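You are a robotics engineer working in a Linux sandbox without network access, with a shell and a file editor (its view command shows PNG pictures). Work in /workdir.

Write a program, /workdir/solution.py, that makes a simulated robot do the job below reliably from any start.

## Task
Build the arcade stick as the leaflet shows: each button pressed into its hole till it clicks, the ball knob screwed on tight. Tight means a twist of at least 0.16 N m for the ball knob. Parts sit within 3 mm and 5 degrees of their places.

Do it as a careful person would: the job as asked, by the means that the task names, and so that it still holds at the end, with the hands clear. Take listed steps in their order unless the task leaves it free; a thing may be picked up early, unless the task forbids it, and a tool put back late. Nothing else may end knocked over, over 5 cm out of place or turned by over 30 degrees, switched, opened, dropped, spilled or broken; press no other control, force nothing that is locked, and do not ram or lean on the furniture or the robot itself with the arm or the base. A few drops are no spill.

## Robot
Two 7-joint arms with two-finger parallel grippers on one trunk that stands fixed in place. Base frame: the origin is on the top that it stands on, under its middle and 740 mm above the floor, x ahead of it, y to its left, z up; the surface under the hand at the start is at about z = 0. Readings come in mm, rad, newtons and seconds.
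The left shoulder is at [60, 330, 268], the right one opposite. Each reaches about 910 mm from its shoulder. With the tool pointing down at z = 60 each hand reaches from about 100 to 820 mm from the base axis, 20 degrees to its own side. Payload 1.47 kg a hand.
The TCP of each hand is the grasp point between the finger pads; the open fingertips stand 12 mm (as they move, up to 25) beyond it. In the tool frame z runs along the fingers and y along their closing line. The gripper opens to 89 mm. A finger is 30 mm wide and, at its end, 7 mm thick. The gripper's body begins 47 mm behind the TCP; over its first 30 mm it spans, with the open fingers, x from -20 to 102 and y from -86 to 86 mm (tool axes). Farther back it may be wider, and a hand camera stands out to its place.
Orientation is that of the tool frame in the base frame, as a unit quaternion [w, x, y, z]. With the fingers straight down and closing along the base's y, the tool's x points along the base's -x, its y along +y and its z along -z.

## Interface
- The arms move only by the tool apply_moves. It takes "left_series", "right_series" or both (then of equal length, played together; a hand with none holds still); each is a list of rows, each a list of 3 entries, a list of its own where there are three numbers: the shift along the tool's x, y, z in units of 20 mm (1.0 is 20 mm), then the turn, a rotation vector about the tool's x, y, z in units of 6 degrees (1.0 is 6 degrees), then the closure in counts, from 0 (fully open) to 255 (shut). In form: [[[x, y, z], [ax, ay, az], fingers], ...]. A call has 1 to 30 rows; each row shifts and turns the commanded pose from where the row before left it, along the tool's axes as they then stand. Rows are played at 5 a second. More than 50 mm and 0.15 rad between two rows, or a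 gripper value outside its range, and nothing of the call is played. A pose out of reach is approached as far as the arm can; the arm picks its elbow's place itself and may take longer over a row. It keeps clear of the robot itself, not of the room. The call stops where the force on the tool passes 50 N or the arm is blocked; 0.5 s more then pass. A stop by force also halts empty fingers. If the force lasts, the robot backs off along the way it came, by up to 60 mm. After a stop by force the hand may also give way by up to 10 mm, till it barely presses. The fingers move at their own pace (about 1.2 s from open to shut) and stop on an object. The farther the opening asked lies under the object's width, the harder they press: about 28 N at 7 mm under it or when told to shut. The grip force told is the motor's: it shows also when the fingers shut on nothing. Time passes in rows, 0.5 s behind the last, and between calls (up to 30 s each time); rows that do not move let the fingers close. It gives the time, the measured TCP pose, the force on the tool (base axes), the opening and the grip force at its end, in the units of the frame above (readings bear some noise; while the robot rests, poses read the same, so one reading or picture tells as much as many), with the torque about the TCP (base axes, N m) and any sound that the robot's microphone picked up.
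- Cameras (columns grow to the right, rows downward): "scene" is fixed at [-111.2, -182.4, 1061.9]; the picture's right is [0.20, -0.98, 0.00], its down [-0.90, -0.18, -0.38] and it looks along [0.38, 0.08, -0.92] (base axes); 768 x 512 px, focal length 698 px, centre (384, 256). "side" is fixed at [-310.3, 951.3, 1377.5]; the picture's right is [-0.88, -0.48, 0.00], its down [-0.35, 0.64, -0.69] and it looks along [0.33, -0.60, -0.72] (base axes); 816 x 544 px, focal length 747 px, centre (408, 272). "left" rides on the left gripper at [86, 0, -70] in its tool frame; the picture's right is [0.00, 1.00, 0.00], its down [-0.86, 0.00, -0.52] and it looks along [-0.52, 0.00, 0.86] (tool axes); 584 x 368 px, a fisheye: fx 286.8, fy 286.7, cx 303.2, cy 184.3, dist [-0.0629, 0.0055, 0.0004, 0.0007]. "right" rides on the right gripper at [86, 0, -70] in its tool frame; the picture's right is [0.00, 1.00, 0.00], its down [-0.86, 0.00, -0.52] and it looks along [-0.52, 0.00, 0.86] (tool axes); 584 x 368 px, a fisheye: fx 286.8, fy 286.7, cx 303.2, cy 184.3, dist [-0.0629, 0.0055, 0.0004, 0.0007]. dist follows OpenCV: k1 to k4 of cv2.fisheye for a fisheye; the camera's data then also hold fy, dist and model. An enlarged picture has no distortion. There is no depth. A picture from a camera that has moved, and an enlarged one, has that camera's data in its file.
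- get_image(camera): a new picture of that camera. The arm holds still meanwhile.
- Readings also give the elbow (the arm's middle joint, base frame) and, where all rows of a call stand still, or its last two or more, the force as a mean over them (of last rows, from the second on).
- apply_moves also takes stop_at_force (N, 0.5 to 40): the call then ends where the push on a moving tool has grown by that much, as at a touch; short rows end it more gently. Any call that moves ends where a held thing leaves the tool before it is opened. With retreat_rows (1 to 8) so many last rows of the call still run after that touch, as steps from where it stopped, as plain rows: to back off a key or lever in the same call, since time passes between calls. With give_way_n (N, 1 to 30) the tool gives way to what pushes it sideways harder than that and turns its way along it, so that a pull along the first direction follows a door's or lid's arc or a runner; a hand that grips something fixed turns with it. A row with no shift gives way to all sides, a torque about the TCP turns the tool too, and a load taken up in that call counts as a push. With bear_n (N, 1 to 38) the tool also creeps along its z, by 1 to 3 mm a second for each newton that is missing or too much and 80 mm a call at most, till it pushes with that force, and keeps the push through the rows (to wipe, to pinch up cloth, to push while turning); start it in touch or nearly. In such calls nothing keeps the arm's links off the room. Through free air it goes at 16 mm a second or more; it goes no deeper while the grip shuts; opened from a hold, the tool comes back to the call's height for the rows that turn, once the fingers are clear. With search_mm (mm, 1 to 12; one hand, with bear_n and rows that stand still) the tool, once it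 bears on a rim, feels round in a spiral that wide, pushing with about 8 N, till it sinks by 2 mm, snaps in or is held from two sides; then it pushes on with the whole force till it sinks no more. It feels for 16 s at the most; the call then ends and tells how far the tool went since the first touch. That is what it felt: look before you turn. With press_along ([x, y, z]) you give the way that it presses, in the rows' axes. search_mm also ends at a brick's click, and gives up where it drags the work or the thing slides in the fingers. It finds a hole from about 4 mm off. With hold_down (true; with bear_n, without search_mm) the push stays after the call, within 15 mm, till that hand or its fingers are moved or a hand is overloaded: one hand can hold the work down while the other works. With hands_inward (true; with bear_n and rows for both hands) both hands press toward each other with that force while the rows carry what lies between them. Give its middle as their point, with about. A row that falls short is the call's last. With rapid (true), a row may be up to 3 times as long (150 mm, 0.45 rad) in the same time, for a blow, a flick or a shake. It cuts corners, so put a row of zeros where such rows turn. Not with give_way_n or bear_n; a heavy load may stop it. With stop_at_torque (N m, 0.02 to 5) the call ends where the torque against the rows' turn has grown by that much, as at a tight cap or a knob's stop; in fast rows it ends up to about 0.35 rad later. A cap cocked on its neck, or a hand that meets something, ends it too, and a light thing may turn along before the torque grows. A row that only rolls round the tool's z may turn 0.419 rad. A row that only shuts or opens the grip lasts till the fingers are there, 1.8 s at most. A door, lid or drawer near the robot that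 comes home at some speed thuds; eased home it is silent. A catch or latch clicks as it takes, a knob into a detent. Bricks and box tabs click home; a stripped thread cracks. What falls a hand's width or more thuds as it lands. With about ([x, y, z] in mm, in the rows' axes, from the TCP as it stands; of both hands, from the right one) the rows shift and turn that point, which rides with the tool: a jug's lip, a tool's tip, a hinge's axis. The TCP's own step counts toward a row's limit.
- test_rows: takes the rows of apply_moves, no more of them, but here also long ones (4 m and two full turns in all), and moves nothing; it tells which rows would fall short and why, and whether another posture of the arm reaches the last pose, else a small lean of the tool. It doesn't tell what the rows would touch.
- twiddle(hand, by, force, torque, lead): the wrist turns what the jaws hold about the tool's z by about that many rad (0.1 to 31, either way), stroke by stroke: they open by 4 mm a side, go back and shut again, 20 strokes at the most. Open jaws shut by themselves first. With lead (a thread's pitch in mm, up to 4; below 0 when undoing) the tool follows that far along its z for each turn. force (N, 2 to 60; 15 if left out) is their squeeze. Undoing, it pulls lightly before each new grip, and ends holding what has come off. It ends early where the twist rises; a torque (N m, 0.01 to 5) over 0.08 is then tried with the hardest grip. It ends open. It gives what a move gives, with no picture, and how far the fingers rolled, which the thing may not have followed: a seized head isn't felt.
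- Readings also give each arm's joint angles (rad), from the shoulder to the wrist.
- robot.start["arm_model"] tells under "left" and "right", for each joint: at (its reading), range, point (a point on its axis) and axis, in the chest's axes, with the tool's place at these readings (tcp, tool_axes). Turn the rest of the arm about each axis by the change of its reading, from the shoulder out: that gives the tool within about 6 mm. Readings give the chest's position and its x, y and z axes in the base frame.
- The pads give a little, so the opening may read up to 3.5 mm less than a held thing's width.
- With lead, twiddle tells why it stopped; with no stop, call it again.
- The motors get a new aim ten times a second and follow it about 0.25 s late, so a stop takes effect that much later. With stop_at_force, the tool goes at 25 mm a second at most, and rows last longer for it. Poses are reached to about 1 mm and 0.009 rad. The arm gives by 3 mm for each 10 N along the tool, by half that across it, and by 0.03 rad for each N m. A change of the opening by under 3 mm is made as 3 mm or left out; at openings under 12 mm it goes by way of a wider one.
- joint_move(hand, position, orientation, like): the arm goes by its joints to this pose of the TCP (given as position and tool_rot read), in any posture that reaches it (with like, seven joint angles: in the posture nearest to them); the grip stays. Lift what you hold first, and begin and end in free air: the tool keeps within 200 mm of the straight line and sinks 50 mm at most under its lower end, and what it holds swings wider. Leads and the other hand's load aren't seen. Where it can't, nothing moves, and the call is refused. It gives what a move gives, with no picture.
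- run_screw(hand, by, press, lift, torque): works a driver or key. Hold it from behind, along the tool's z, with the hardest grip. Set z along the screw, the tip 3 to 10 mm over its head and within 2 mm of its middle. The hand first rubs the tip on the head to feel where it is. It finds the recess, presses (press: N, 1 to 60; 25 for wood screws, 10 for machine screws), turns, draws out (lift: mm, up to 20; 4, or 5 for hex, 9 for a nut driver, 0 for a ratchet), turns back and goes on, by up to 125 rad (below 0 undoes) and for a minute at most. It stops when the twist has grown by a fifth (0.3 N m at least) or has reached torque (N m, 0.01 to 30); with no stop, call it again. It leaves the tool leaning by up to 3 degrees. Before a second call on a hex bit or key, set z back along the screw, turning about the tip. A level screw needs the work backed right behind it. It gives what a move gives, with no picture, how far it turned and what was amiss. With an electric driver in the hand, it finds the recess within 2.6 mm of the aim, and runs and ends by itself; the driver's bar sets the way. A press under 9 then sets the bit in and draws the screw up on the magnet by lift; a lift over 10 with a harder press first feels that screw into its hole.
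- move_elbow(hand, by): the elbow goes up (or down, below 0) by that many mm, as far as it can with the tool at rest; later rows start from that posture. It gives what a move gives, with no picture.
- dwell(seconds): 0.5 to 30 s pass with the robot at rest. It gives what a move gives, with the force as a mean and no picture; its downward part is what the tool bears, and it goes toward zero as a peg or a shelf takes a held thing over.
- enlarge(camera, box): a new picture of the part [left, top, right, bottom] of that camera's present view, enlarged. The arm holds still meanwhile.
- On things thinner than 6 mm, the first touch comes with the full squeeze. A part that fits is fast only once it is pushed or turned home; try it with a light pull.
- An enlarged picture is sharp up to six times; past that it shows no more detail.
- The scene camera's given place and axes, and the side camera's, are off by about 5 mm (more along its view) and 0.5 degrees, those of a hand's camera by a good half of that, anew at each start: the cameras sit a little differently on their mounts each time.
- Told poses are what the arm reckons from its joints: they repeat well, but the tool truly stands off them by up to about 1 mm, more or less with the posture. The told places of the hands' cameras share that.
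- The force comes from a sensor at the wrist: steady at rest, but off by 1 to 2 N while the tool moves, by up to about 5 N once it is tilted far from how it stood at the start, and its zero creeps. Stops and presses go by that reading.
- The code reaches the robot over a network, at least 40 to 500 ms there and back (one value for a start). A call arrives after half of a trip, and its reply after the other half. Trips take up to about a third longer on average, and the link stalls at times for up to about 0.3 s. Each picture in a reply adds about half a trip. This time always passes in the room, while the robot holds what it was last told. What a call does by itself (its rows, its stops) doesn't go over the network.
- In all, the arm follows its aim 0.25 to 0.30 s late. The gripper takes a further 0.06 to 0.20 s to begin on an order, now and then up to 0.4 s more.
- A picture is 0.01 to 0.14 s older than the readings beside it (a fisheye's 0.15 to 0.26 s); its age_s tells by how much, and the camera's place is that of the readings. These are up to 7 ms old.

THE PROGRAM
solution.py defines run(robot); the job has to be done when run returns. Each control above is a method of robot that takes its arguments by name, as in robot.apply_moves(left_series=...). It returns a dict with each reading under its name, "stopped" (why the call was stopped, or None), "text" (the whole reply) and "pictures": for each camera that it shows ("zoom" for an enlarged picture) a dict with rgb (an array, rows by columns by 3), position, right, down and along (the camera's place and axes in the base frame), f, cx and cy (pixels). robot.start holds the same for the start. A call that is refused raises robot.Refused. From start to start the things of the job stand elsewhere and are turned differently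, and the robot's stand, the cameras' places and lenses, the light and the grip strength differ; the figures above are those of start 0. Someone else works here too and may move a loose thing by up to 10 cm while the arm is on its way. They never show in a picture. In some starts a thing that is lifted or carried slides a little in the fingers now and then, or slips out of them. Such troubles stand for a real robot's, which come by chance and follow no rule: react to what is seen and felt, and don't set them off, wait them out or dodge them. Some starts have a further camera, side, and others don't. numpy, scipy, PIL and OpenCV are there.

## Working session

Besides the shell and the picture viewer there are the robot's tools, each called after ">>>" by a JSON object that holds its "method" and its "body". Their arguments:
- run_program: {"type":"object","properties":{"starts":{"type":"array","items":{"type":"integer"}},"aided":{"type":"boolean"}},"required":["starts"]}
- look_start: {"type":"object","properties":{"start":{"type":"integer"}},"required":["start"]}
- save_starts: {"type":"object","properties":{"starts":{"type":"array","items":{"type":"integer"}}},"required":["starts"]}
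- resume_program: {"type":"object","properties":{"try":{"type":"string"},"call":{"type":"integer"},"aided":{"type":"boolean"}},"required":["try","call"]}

Start 0 reads:
time: 0.0
left_position: [382.5, 81.1, 285.5]
left_tool_rot: [0.0, 0.001, 1.0, 0.001]
left_force: [0.0, 0.0, 0.0]
left_torque: [0.0, 0.0, 0.0]
left_finger_gap: 88.8
left_finger_force: 0.0
left_joint angles: [0.73, -0.239, -0.065, 2.124, -0.016, 1.257, -2.473]
left_elbow: [49.0, 345.0, 565.1]
right_position: [368.4, -279.8, 309.5]
right_tool_rot: [0.001, 0.001, 1.0, -0.001]
right_force: [0.0, 0.0, 0.0]
right_torque: [0.0, 0.0, 0.0]
right_finger_gap: 88.8
right_finger_force: 0.1
right_joint angles: [1.241, -0.864, -0.717, 2.29, -0.527, 1.573, -2.417]
right_elbow: [28.7, -528.2, 487.9]
chest position: [0.0, 0.1, 268.1]
chest axes: [[1.0, 0.0, 0.0], [0.0, 1.0, 0.0], [0.0, 0.0, 1.0]]
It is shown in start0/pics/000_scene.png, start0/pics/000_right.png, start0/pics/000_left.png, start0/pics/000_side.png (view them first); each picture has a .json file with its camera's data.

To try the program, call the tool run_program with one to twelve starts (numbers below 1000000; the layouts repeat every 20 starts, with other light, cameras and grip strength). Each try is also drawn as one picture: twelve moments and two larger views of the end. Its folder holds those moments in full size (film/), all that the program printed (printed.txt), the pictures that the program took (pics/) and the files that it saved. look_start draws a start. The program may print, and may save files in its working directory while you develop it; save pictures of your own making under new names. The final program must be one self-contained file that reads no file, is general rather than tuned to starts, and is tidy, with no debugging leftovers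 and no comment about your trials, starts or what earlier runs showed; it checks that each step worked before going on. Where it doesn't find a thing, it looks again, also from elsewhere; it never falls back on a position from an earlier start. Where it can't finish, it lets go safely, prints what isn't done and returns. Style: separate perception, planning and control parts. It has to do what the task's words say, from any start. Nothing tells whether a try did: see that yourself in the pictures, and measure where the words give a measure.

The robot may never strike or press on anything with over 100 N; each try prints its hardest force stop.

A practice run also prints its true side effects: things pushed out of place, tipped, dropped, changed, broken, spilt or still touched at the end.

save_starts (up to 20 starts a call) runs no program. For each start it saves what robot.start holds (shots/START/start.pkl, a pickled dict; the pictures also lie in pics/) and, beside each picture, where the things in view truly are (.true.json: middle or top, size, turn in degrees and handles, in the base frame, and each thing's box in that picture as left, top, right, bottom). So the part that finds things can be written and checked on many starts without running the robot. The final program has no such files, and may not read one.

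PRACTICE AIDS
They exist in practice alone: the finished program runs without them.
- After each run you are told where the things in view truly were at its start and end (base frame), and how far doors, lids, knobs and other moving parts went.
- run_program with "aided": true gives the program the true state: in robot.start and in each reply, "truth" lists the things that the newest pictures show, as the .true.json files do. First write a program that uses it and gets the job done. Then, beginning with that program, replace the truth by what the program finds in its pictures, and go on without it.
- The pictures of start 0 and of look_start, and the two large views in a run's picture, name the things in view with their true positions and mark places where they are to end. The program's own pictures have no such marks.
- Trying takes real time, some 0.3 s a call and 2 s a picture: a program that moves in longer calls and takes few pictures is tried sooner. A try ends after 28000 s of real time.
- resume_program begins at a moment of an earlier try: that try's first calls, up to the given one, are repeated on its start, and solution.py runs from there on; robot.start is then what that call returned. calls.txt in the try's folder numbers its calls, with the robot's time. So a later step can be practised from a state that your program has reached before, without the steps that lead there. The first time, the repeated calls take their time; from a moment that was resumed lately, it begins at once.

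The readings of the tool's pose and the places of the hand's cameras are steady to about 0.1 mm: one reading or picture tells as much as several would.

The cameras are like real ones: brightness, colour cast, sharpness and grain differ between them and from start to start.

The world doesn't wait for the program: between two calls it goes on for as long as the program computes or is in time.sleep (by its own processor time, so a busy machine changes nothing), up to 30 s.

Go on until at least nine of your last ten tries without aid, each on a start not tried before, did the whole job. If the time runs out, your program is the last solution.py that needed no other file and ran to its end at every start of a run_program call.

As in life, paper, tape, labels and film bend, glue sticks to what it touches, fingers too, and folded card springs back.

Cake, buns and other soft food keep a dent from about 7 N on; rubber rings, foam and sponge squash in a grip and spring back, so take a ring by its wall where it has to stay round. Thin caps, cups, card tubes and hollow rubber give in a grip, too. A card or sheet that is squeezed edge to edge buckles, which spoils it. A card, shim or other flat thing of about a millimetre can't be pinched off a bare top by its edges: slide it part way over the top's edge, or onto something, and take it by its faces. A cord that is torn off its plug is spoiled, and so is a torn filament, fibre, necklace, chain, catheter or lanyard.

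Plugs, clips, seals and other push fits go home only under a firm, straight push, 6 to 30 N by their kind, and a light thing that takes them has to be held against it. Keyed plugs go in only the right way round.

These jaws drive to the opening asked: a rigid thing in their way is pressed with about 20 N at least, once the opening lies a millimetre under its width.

```bash
cd /workdir; ls -laR . | head -60; nproc; python3 -c "import cv2, scipy, numpy; print(cv2.__version__, scipy.__version__, numpy.__version__)"
```

```text
.:
total 16
drwxr-xr-x  4 agent agent 4096 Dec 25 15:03 .
drwxr-xr-x 22 root  root  4096 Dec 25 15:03 ..
drwxr-xr-x  2 agent agent 4096 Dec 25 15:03 pics
drwxr-xr-x  3 agent agent 4096 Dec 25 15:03 start0

./pics:
total 8
drwxr-xr-x 2 agent agent 4096 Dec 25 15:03 .
drwxr-xr-x 4 agent agent 4096 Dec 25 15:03 ..

./start0:
total 12
drwxr-xr-x 3 agent agent 4096 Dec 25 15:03 .
drwxr-xr-x 4 agent agent 4096 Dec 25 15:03 ..
drwxr-xr-x 2 agent agent 4096 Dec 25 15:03 pics

./start0/pics:
total 1808
drwxr-xr-x 2 agent agent   4096 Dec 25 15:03 .
drwxr-xr-x 3 agent agent   4096 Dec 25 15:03 ..
-rw-r--r-- 1 agent agent    267 Jan  1  1970 000_left.json
-rw-r--r-- 1 agent agent 314140 Jan  1  1970 000_left.png
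-rw-r--r-- 1 agent agent    269 Jan  1  1970 000_right.json
-rw-r--r-- 1 agent agent 331897 Jan  1  1970 000_right.png
-rw-r--r-- 1 agent agent    196 Jan  1  1970 000_scene.json
-rw-r--r-- 1 agent agent 565763 Jan  1  1970 000_scene.png
-rw-r--r-- 1 agent agent    197 Jan  1  1970 000_side.json
-rw-r--r-- 1 agent agent 603937 Jan  1  1970 000_side.png
2
4.12.0 1.16.1 2.3.5
```

View /workdir/start0/pics/000_scene.png

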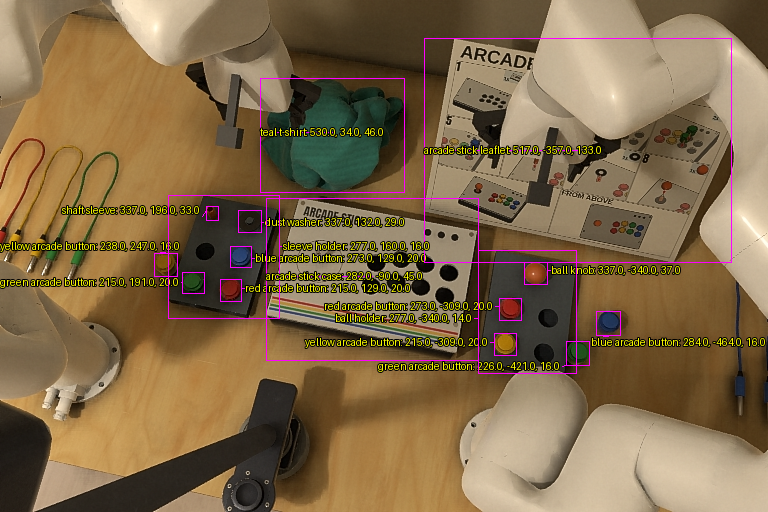

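View /workdir/start0/pics/000_right.png

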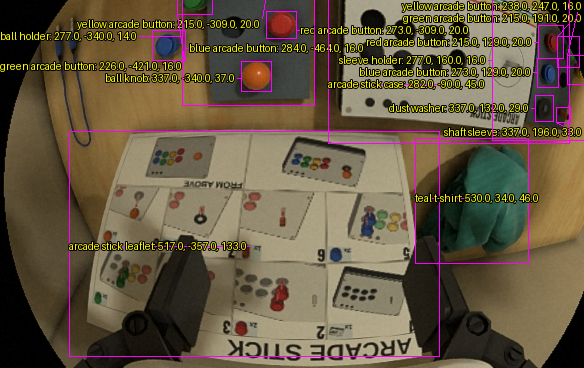

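View /workdir/start0/pics/000_left.png

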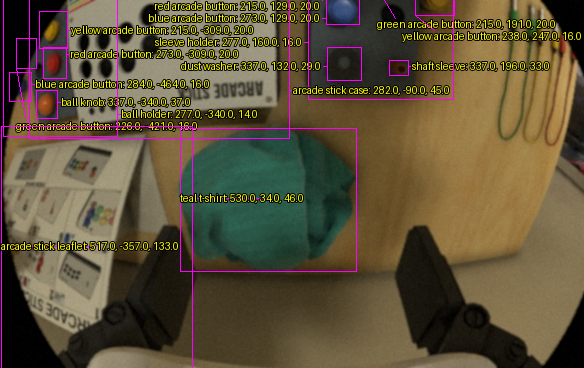

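View /workdir/start0/pics/000_side.png

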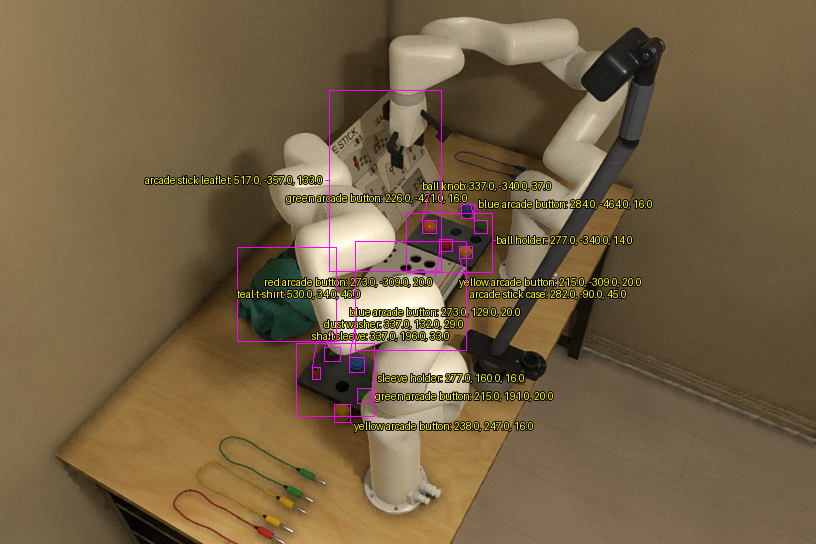

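>>> {"method": "save_starts", "body": {"starts": [0,1,2,3,4,5,6,7,8,9,10,11,12,13,14,15,16,17,18,19]}}

```text
shots/0: start.pkl, pics/000_scene.true.json, pics/000_right.true.json, pics/000_left.true.json, pics/000_side.true.json
shots/1: start.pkl, pics/000_scene.true.json, pics/000_right.true.json, pics/000_left.true.json, pics/000_side.true.json
shots/2: start.pkl, pics/000_scene.true.json, pics/000_right.true.json, pics/000_left.true.json, pics/000_side.true.json
shots/3: start.pkl, pics/000_scene.true.json, pics/000_right.true.json, pics/000_left.true.json, pics/000_side.true.json
shots/4: start.pkl, pics/000_scene.true.json, pics/000_right.true.json, pics/000_left.true.json, pics/000_side.true.json
shots/5: start.pkl, pics/000_scene.true.json, pics/000_right.true.json, pics/000_left.true.json, pics/000_side.true.json
shots/6: start.pkl, pics/000_scene.true.json, pics/000_right.true.json, pics/000_left.true.json, pics/000_side.true.json
shots/7: start.pkl, pics/000_scene.true.json, pics/000_right.true.json, pics/000_left.true.json, pics/000_side.true.json
shots/8: start.pkl, pics/000_scene.true.json, pics/000_right.true.json, pics/000_left.true.json, pics/000_side.true.json
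shots/9: start.pkl, pics/000_scene.true.json, pics/000_right.true.json, pics/000_left.true.json, pics/000_side.true.json
shots/10: start.pkl, pics/000_scene.true.json, pics/000_right.true.json, pics/000_left.true.json, pics/000_side.true.json
shots/11: start.pkl, pics/000_scene.true.json, pics/000_right.true.json, pics/000_left.true.json, pics/000_side.true.json
shots/12: start.pkl, pics/000_scene.true.json, pics/000_right.true.json, pics/000_left.true.json, pics/000_side.true.json
shots/13: start.pkl, pics/000_scene.true.json, pics/000_right.true.json, pics/000_left.true.json, pics/000_side.true.json
shots/14: start.pkl, pics/000_scene.true.json, pics/000_right.true.json, pics/000_left.true.json, pics/000_side.true.json
shots/15: start.pkl, pics/000_scene.true.json, pics/000_right.true.json, pics/000_left.true.json, pics/000_side.true.json
shots/16: start.pkl, pics/000_scene.true.json, pics/000_right.true.json, pics/000_left.true.json, pics/000_side.true.json
shots/17: start.pkl, pics/000_scene.true.json, pics/000_right.true.json, pics/000_left.true.json, pics/000_side.true.json
shots/18: start.pkl, pics/000_scene.true.json, pics/000_right.true.json, pics/000_left.true.json, pics/000_side.true.json
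shots/19: start.pkl, pics/000_scene.true.json, pics/000_right.true.json, pics/000_left.true.json, pics/000_side.true.json
```

```bash
cd /workdir; cat start0/pics/*.json; ls shots shots/0 shots/0/*
```

```text
{"position": [296.9, 81.2, 355.5], "right": [0.0021, 1.0, 0.0006], "down": [0.8565, -0.002, 0.5161], "along": [0.5161, -0.0006, -0.8565], "f": 286.8, "cx": 303.2, "cy": 184.3, "fy": 286.7, "dist": [-0.0629, 0.0055, 0.0004, 0.0007], "model": "fisheye", "age_s": 0.174}{"position": [282.7, -279.8, 378.4], "right": [0.0007, 1.0, -0.0019], "down": [0.8551, 0.0004, 0.5186], "along": [0.5186, -0.002, -0.8551], "f": 286.8, "cx": 303.2, "cy": 184.3, "fy": 286.7, "dist": [-0.0629, 0.0055, 0.0004, 0.0007], "model": "fisheye", "age_s": 0.207}{"position": [-111.2, -182.4, 1061.9], "right": [0.1987, -0.9801, 0.0], "down": [-0.9046, -0.1834, -0.3847], "along": [0.3771, 0.0764, -0.923], "f": 698.1, "cx": 384.0, "cy": 256.0, "age_s": 0.13}{"position": [-310.3, 951.3, 1377.5], "right": [-0.877, -0.4804, 0.0], "down": [-0.3482, 0.6356, -0.6891], "along": [0.3311, -0.6043, -0.7247], "f": 747.3, "cx": 408.0, "cy": 272.0, "age_s": 0.129}shots/0/start.pkl

shots:
0
1
10
11
12
13
14
15
16
17
18
19
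2
3
4
5
6
7
8
9

shots/0:
pics
start.pkl

shots/0/pics:
000_left.json
000_left.png
000_left.true.json
000_right.json
000_right.png
000_right.true.json
000_scene.json
000_scene.png
000_scene.true.json
000_side.json
000_side.png
000_side.true.json
```

```bash
cd /workdir; python3 -c "
import json,pickle
d=json.load(open('shots/0/pics/000_scene.true.json'))
print(type(d))
for t in (d if isinstance(d,list) else d.items()): print(t)
s=pickle.load(open('shots/0/start.pkl','rb'))
for k,v in s.items():
    if k=='pictures':
        for c,p in v.items(): print(c,{a:(b if a!='rgb' else b.shape) for a,b in p.items()})
    else: print(k,v)
"
```

```text
<class 'dict'>
('time_s', 0.0)
('things', [{'name': 'shaft sleeve', 'centre': [337.0, 196.0, 33.0], 'size': [14.0, 13.0, 27.0], 'yaw': -90.0, 'tilt': 0, 'foot_top_z': [20.0, 47.0], 'box': [206, 206, 218, 220]}, {'name': 'dust washer', 'centre': [337.0, 132.0, 29.0], 'size': [38.0, 36.0, 2.0], 'yaw': -90.0, 'tilt': 0, 'foot_top_z': [28.0, 30.0], 'box': [238, 210, 261, 232]}, {'name': 'green arcade button', 'centre': [215.0, 191.0, 20.0], 'size': [33.0, 33.0, 32.0], 'yaw': -90.0, 'tilt': 0, 'foot_top_z': [4.0, 36.0], 'box': [182, 272, 204, 293]}, {'name': 'red arcade button', 'centre': [215.0, 129.0, 20.0], 'size': [33.0, 33.0, 32.0], 'yaw': -90.0, 'tilt': 0, 'foot_top_z': [4.0, 36.0], 'box': [220, 279, 241, 301]}, {'name': 'yellow arcade button', 'centre': [238.0, 247.0, 16.0], 'size': [33.0, 33.0, 32.0], 'yaw': -34.0, 'tilt': 0, 'foot_top_z': [0.0, 32.0], 'box': [154, 253, 177, 276]}, {'name': 'blue arcade button', 'centre': [273.0, 129.0, 20.0], 'size': [33.0, 33.0, 32.0], 'yaw': -90.0, 'tilt': 0, 'foot_top_z': [4.0, 36.0], 'box': [230, 246, 251, 267]}, {'name': 'yellow arcade button', 'centre': [215.0, -309.0, 20.0], 'size': [33.0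, 33.0, 32.0], 'yaw': -90.0, 'tilt': 0, 'foot_top_z': [4.0, 36.0], 'box': [494, 333, 516, 355]}, {'name': 'blue arcade button', 'centre': [284.0, -464.0, 16.0], 'size': [33.0, 33.0, 32.0], 'yaw': 23.0, 'tilt': 0, 'foot_top_z': [0.0, 32.0], 'box': [596, 311, 620, 335]}, {'name': 'red arcade button', 'centre': [273.0, -309.0, 20.0], 'size': [33.0, 33.0, 32.0], 'yaw': -90.0, 'tilt': 0, 'foot_top_z': [4.0, 36.0], 'box': [499, 298, 521, 320]}, {'name': 'green arcade button', 'centre': [226.0, -421.0, 16.0], 'size': [33.0, 33.0, 32.0], 'yaw': 84.0, 'tilt': 0, 'foot_top_z': [0.0, 32.0], 'box': [566, 341, 589, 365]}, {'name': 'ball knob', 'centre': [337.0, -340.0, 37.0], 'size': [35.0, 35.0, 33.0], 'yaw': -90.0, 'tilt': 0, 'foot_top_z': [20.0, 53.0], 'box': [524, 262, 547, 284]}, {'name': 'arcade stick leaflet', 'centre': [517.0, -357.0, 133.0], 'size': [420.0, 193.0, 265.0], 'yaw': -91.0, 'tilt': 0, 'foot_top_z': [0.0, 265.0], 'box': [424, 38, 731, 262]}, {'name': 'teal t-shirt', 'centre': [530.0, 34.0, 46.0], 'corners': [[485.0, 151.0, 10.0], [443.0, -52.0, 68.0], [626.0, -68.0, 15.0], [611.0, 129.0, 5.0]], 'top_z': 141.0, 'own_corners': [[629.0, -9.0, 2.0], [597.0, 10.0, 2.0], [627.0, 73.0, 31.0], [626.0, 60.0, 4.0]], 'lies_open': 0.13, 'neck': [472.0, 55.0, 79.0], 'box': [260, 78, 404, 192]}, {'name': 'sleeve holder', 'centre': [277.0, 160.0, 16.0], 'size': [130.0, 190.0, 32.0], 'yaw': -90.0, 'tilt': 0, 'foot_top_z': [0.0, 32.0], 'box': [168, 195, 279, 318]}, {'name': 'ball holder', 'centre': [277.0, -340.0, 14.0], 'size': [130.0, 190.0, 27.0], 'yaw': -90.0, 'tilt': 0, 'foot_top_z': [0.0, 27.0], 'box': [478, 250, 576, 373]}, {'name': 'arcade stick case', 'centre': [282.0, -90.0, 45.0], 'size': [300.0, 210.0, 89.0], 'yaw': -90.0, 'tilt': 0, 'foot_top_z': [0.0, 89.0], 'box': [266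, 198, 478, 360]}])
stopped None
text time: 0.0
left_position: [382.5, 81.1, 285.5]
left_tool_rot: [0.0, 0.001, 1.0, 0.001]
left_force: [0.0, 0.0, 0.0]
left_torque: [0.0, 0.0, 0.0]
left_finger_gap: 88.8
left_finger_force: 0.0
left_joint angles: [0.73, -0.239, -0.065, 2.124, -0.016, 1.257, -2.473]
left_elbow: [49.0, 345.0, 565.1]
right_position: [368.4, -279.8, 309.5]
right_tool_rot: [0.001, 0.001, 1.0, -0.001]
right_force: [0.0, 0.0, 0.0]
right_torque: [0.0, 0.0, 0.0]
right_finger_gap: 88.8
right_finger_force: 0.1
right_joint angles: [1.241, -0.864, -0.717, 2.29, -0.527, 1.573, -2.417]
right_elbow: [28.7, -528.2, 487.9]
chest position: [0.0, 0.1, 268.1]
chest axes: [[1.0, 0.0, 0.0], [0.0, 1.0, 0.0], [0.0, 0.0, 1.0]]
time 0.0
left_position [382.5, 81.1, 285.5]
left_tool_rot [0.0, 0.001, 1.0, 0.001]
left_force [0.0, 0.0, 0.0]
left_torque [0.0, 0.0, 0.0]
left_finger_gap 88.8
left_finger_force 0.0
left_joint angles [0.73, -0.239, -0.065, 2.124, -0.016, 1.257, -2.473]
left_elbow [49.0, 345.0, 565.1]
right_position [368.4, -279.8, 309.5]
right_tool_rot [0.001, 0.001, 1.0, -0.001]
right_force [0.0, 0.0, 0.0]
right_torque [0.0, 0.0, 0.0]
right_finger_gap 88.8
right_finger_force 0.1
right_joint angles [1.241, -0.864, -0.717, 2.29, -0.527, 1.573, -2.417]
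right_elbow [28.7, -528.2, 487.9]
chest position [0.0, 0.1, 268.1]
chest axes [[1.0, 0.0, 0.0], [0.0, 1.0, 0.0], [0.0, 0.0, 1.0]]
scene {'position': array([-111.2, -182.4, 1061.9]), 'right': array([ 0.1987, -0.9801,  0.    ]), 'down': array([-0.9046, -0.1834, -0.3847]), 'along': array([ 0.3771,  0.0764, -0.923 ]), 'f': 698.1, 'cx': 384.0, 'cy': 256.0, 'age_s': 0.13, 'rgb': (512, 768, 3)}
right {'position': array([ 282.7, -279.8,  378.4]), 'right': array([ 7.0e-04,  1.0e+00, -1.9e-03]), 'down': array([8.551e-01, 4.000e-04, 5.186e-01]), 'along': array([ 0.5186, -0.002 , -0.8551]), 'f': 286.8, 'cx': 303.2, 'cy': 184.3, 'fy': 286.7, 'dist': array([-0.0629,  0.0055,  0.0004,  0.0007]), 'model': 'fisheye', 'age_s': 0.207, 'rgb': (368, 584, 3)}
left {'position': array([296.9,  81.2, 355.5]), 'right': array([2.1e-03, 1.0e+00, 6.0e-04]), 'down': array([ 0.8565, -0.002 ,  0.5161]), 'along': array([ 5.161e-01, -6.000e-04, -8.565e-01]), 'f': 286.8, 'cx': 303.2, 'cy': 184.3, 'fy': 286.7, 'dist': array([-0.0629,  0.0055,  0.0004,  0.0007]), 'model': 'fisheye', 'age_s': 0.174, 'rgb': (368, 584, 3)}
side {'position': array([-310.3,  951.3, 1377.5]), 'right': array([-0.877 , -0.4804,  0.    ]), 'down': array([-0.3482,  0.6356, -0.6891]), 'along': array([ 0.3311, -0.6043, -0.7247]), 'f': 747.3, 'cx': 408.0, 'cy': 272.0, 'age_s': 0.129, 'rgb': (544, 816, 3)}
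arm_model {'left': {'at': [0.72885, -0.23841, -0.06493, 2.12459, -0.01641, 1.25611, -2.47243], 'range': [[-3.05433, 3.05433], [-2.02458, 2.05949], [-3.05433, 3.05433], [-0.05236, 3.15905], [-3.05433, 3.05433], [-1.65806, 3.10669], [-3.05433, 3.05433]], 'point': [[60.0, 330.0, 0.0], [60.0, 330.0, 0.0], [8.4, 376.1, 284.7], [48.6, 344.7, 297.1], [323.2, 128.4, 264.4], [323.2, 128.4, 264.4], [382.7, 81.2, 167.3]], 'axis': [[0.0, 0.0, -1.0], [0.6661, 0.7459, 0.0], [0.1762, -0.1573, -0.9717], [0.6177, 0.7863, -0.0153], [-0.7445, 0.5909, 0.3106], [0.6218, 0.7832, 0.0003], [0.0007, -0.001, 1.0]], 'slides': [False, False, False, False, False, False, False], 'tcp': [382.6, 81.3, 17.5], 'tool_axes': [[-1.0, 0.0018, 0.0007], [0.0018, 1.0, 0.001], [-0.0007, 0.001, -1.0]]}, 'right': {'at': [1.24163, -0.86394, -0.7182, 2.29057, -0.52622, 1.57237, -2.41658], 'range': [[-3.05433, 3.05433], [-2.02458, 2.05949], [-3.05433, 3.05433], [-0.05236, 3.15905], [-3.05433, 3.05433], [-1.65806, 3.10669], [-3.05433, 3.05433]], 'point': [[60.0, -330.0, 0.0], [60.0, -330.0, 0.0], [-12.0, -540.8, 190.3], [29.0, -527.7, 220.4], [311.1, -330.0, 288.3], [311.1, -330.0, 288.3], [368.2, -279.7, 191.3]], 'axis': [[0.0, 0.0, 1.0], [-0.9463, 0.3232, 0.0], [-0.2458, -0.7195, 0.6495], [-0.5744, 0.6478, 0.5003], [0.7491, 0.6625, 0.0023], [-0.6624, 0.7491, -0.0023], [0.0021, -0.0013, -1.0]], 'slides': [False, False, False, False, False, False, False], 'tcp': [368.6, -279.9, 41.5], 'tool_axes': [[-1.0, 0.0009, -0.0021], [0.0009, 1.0, -0.0013], [0.0021, -0.0013, -1.0]]}}
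```

```bash
cd /workdir; mkdir -p tmp; python3 -c "
import cv2,numpy as np
for g in range(5):
    ims=[cv2.imread(f'shots/{i}/pics/000_scene.png') for i in range(g*4,g*4+4)]
    print([i.shape for i in ims])
    ims=[cv2.resize(i,(768,512)) for i in ims]
    cv2.imwrite(f'tmp/scenes{g}.png',np.vstack([np.hstack(ims[:2]),np.hstack(ims[2:])]))
"
```

```text
[(512, 768, 3), (512, 768, 3), (512, 768, 3), (512, 768, 3)]
[(512, 768, 3), (512, 768, 3), (512, 768, 3), (512, 768, 3)]
[(512, 768, 3), (512, 768, 3), (512, 768, 3), (512, 768, 3)]
[(512, 768, 3), (512, 768, 3), (512, 768, 3), (512, 768, 3)]
[(512, 768, 3), (512, 768, 3), (512, 768, 3), (512, 768, 3)]
```

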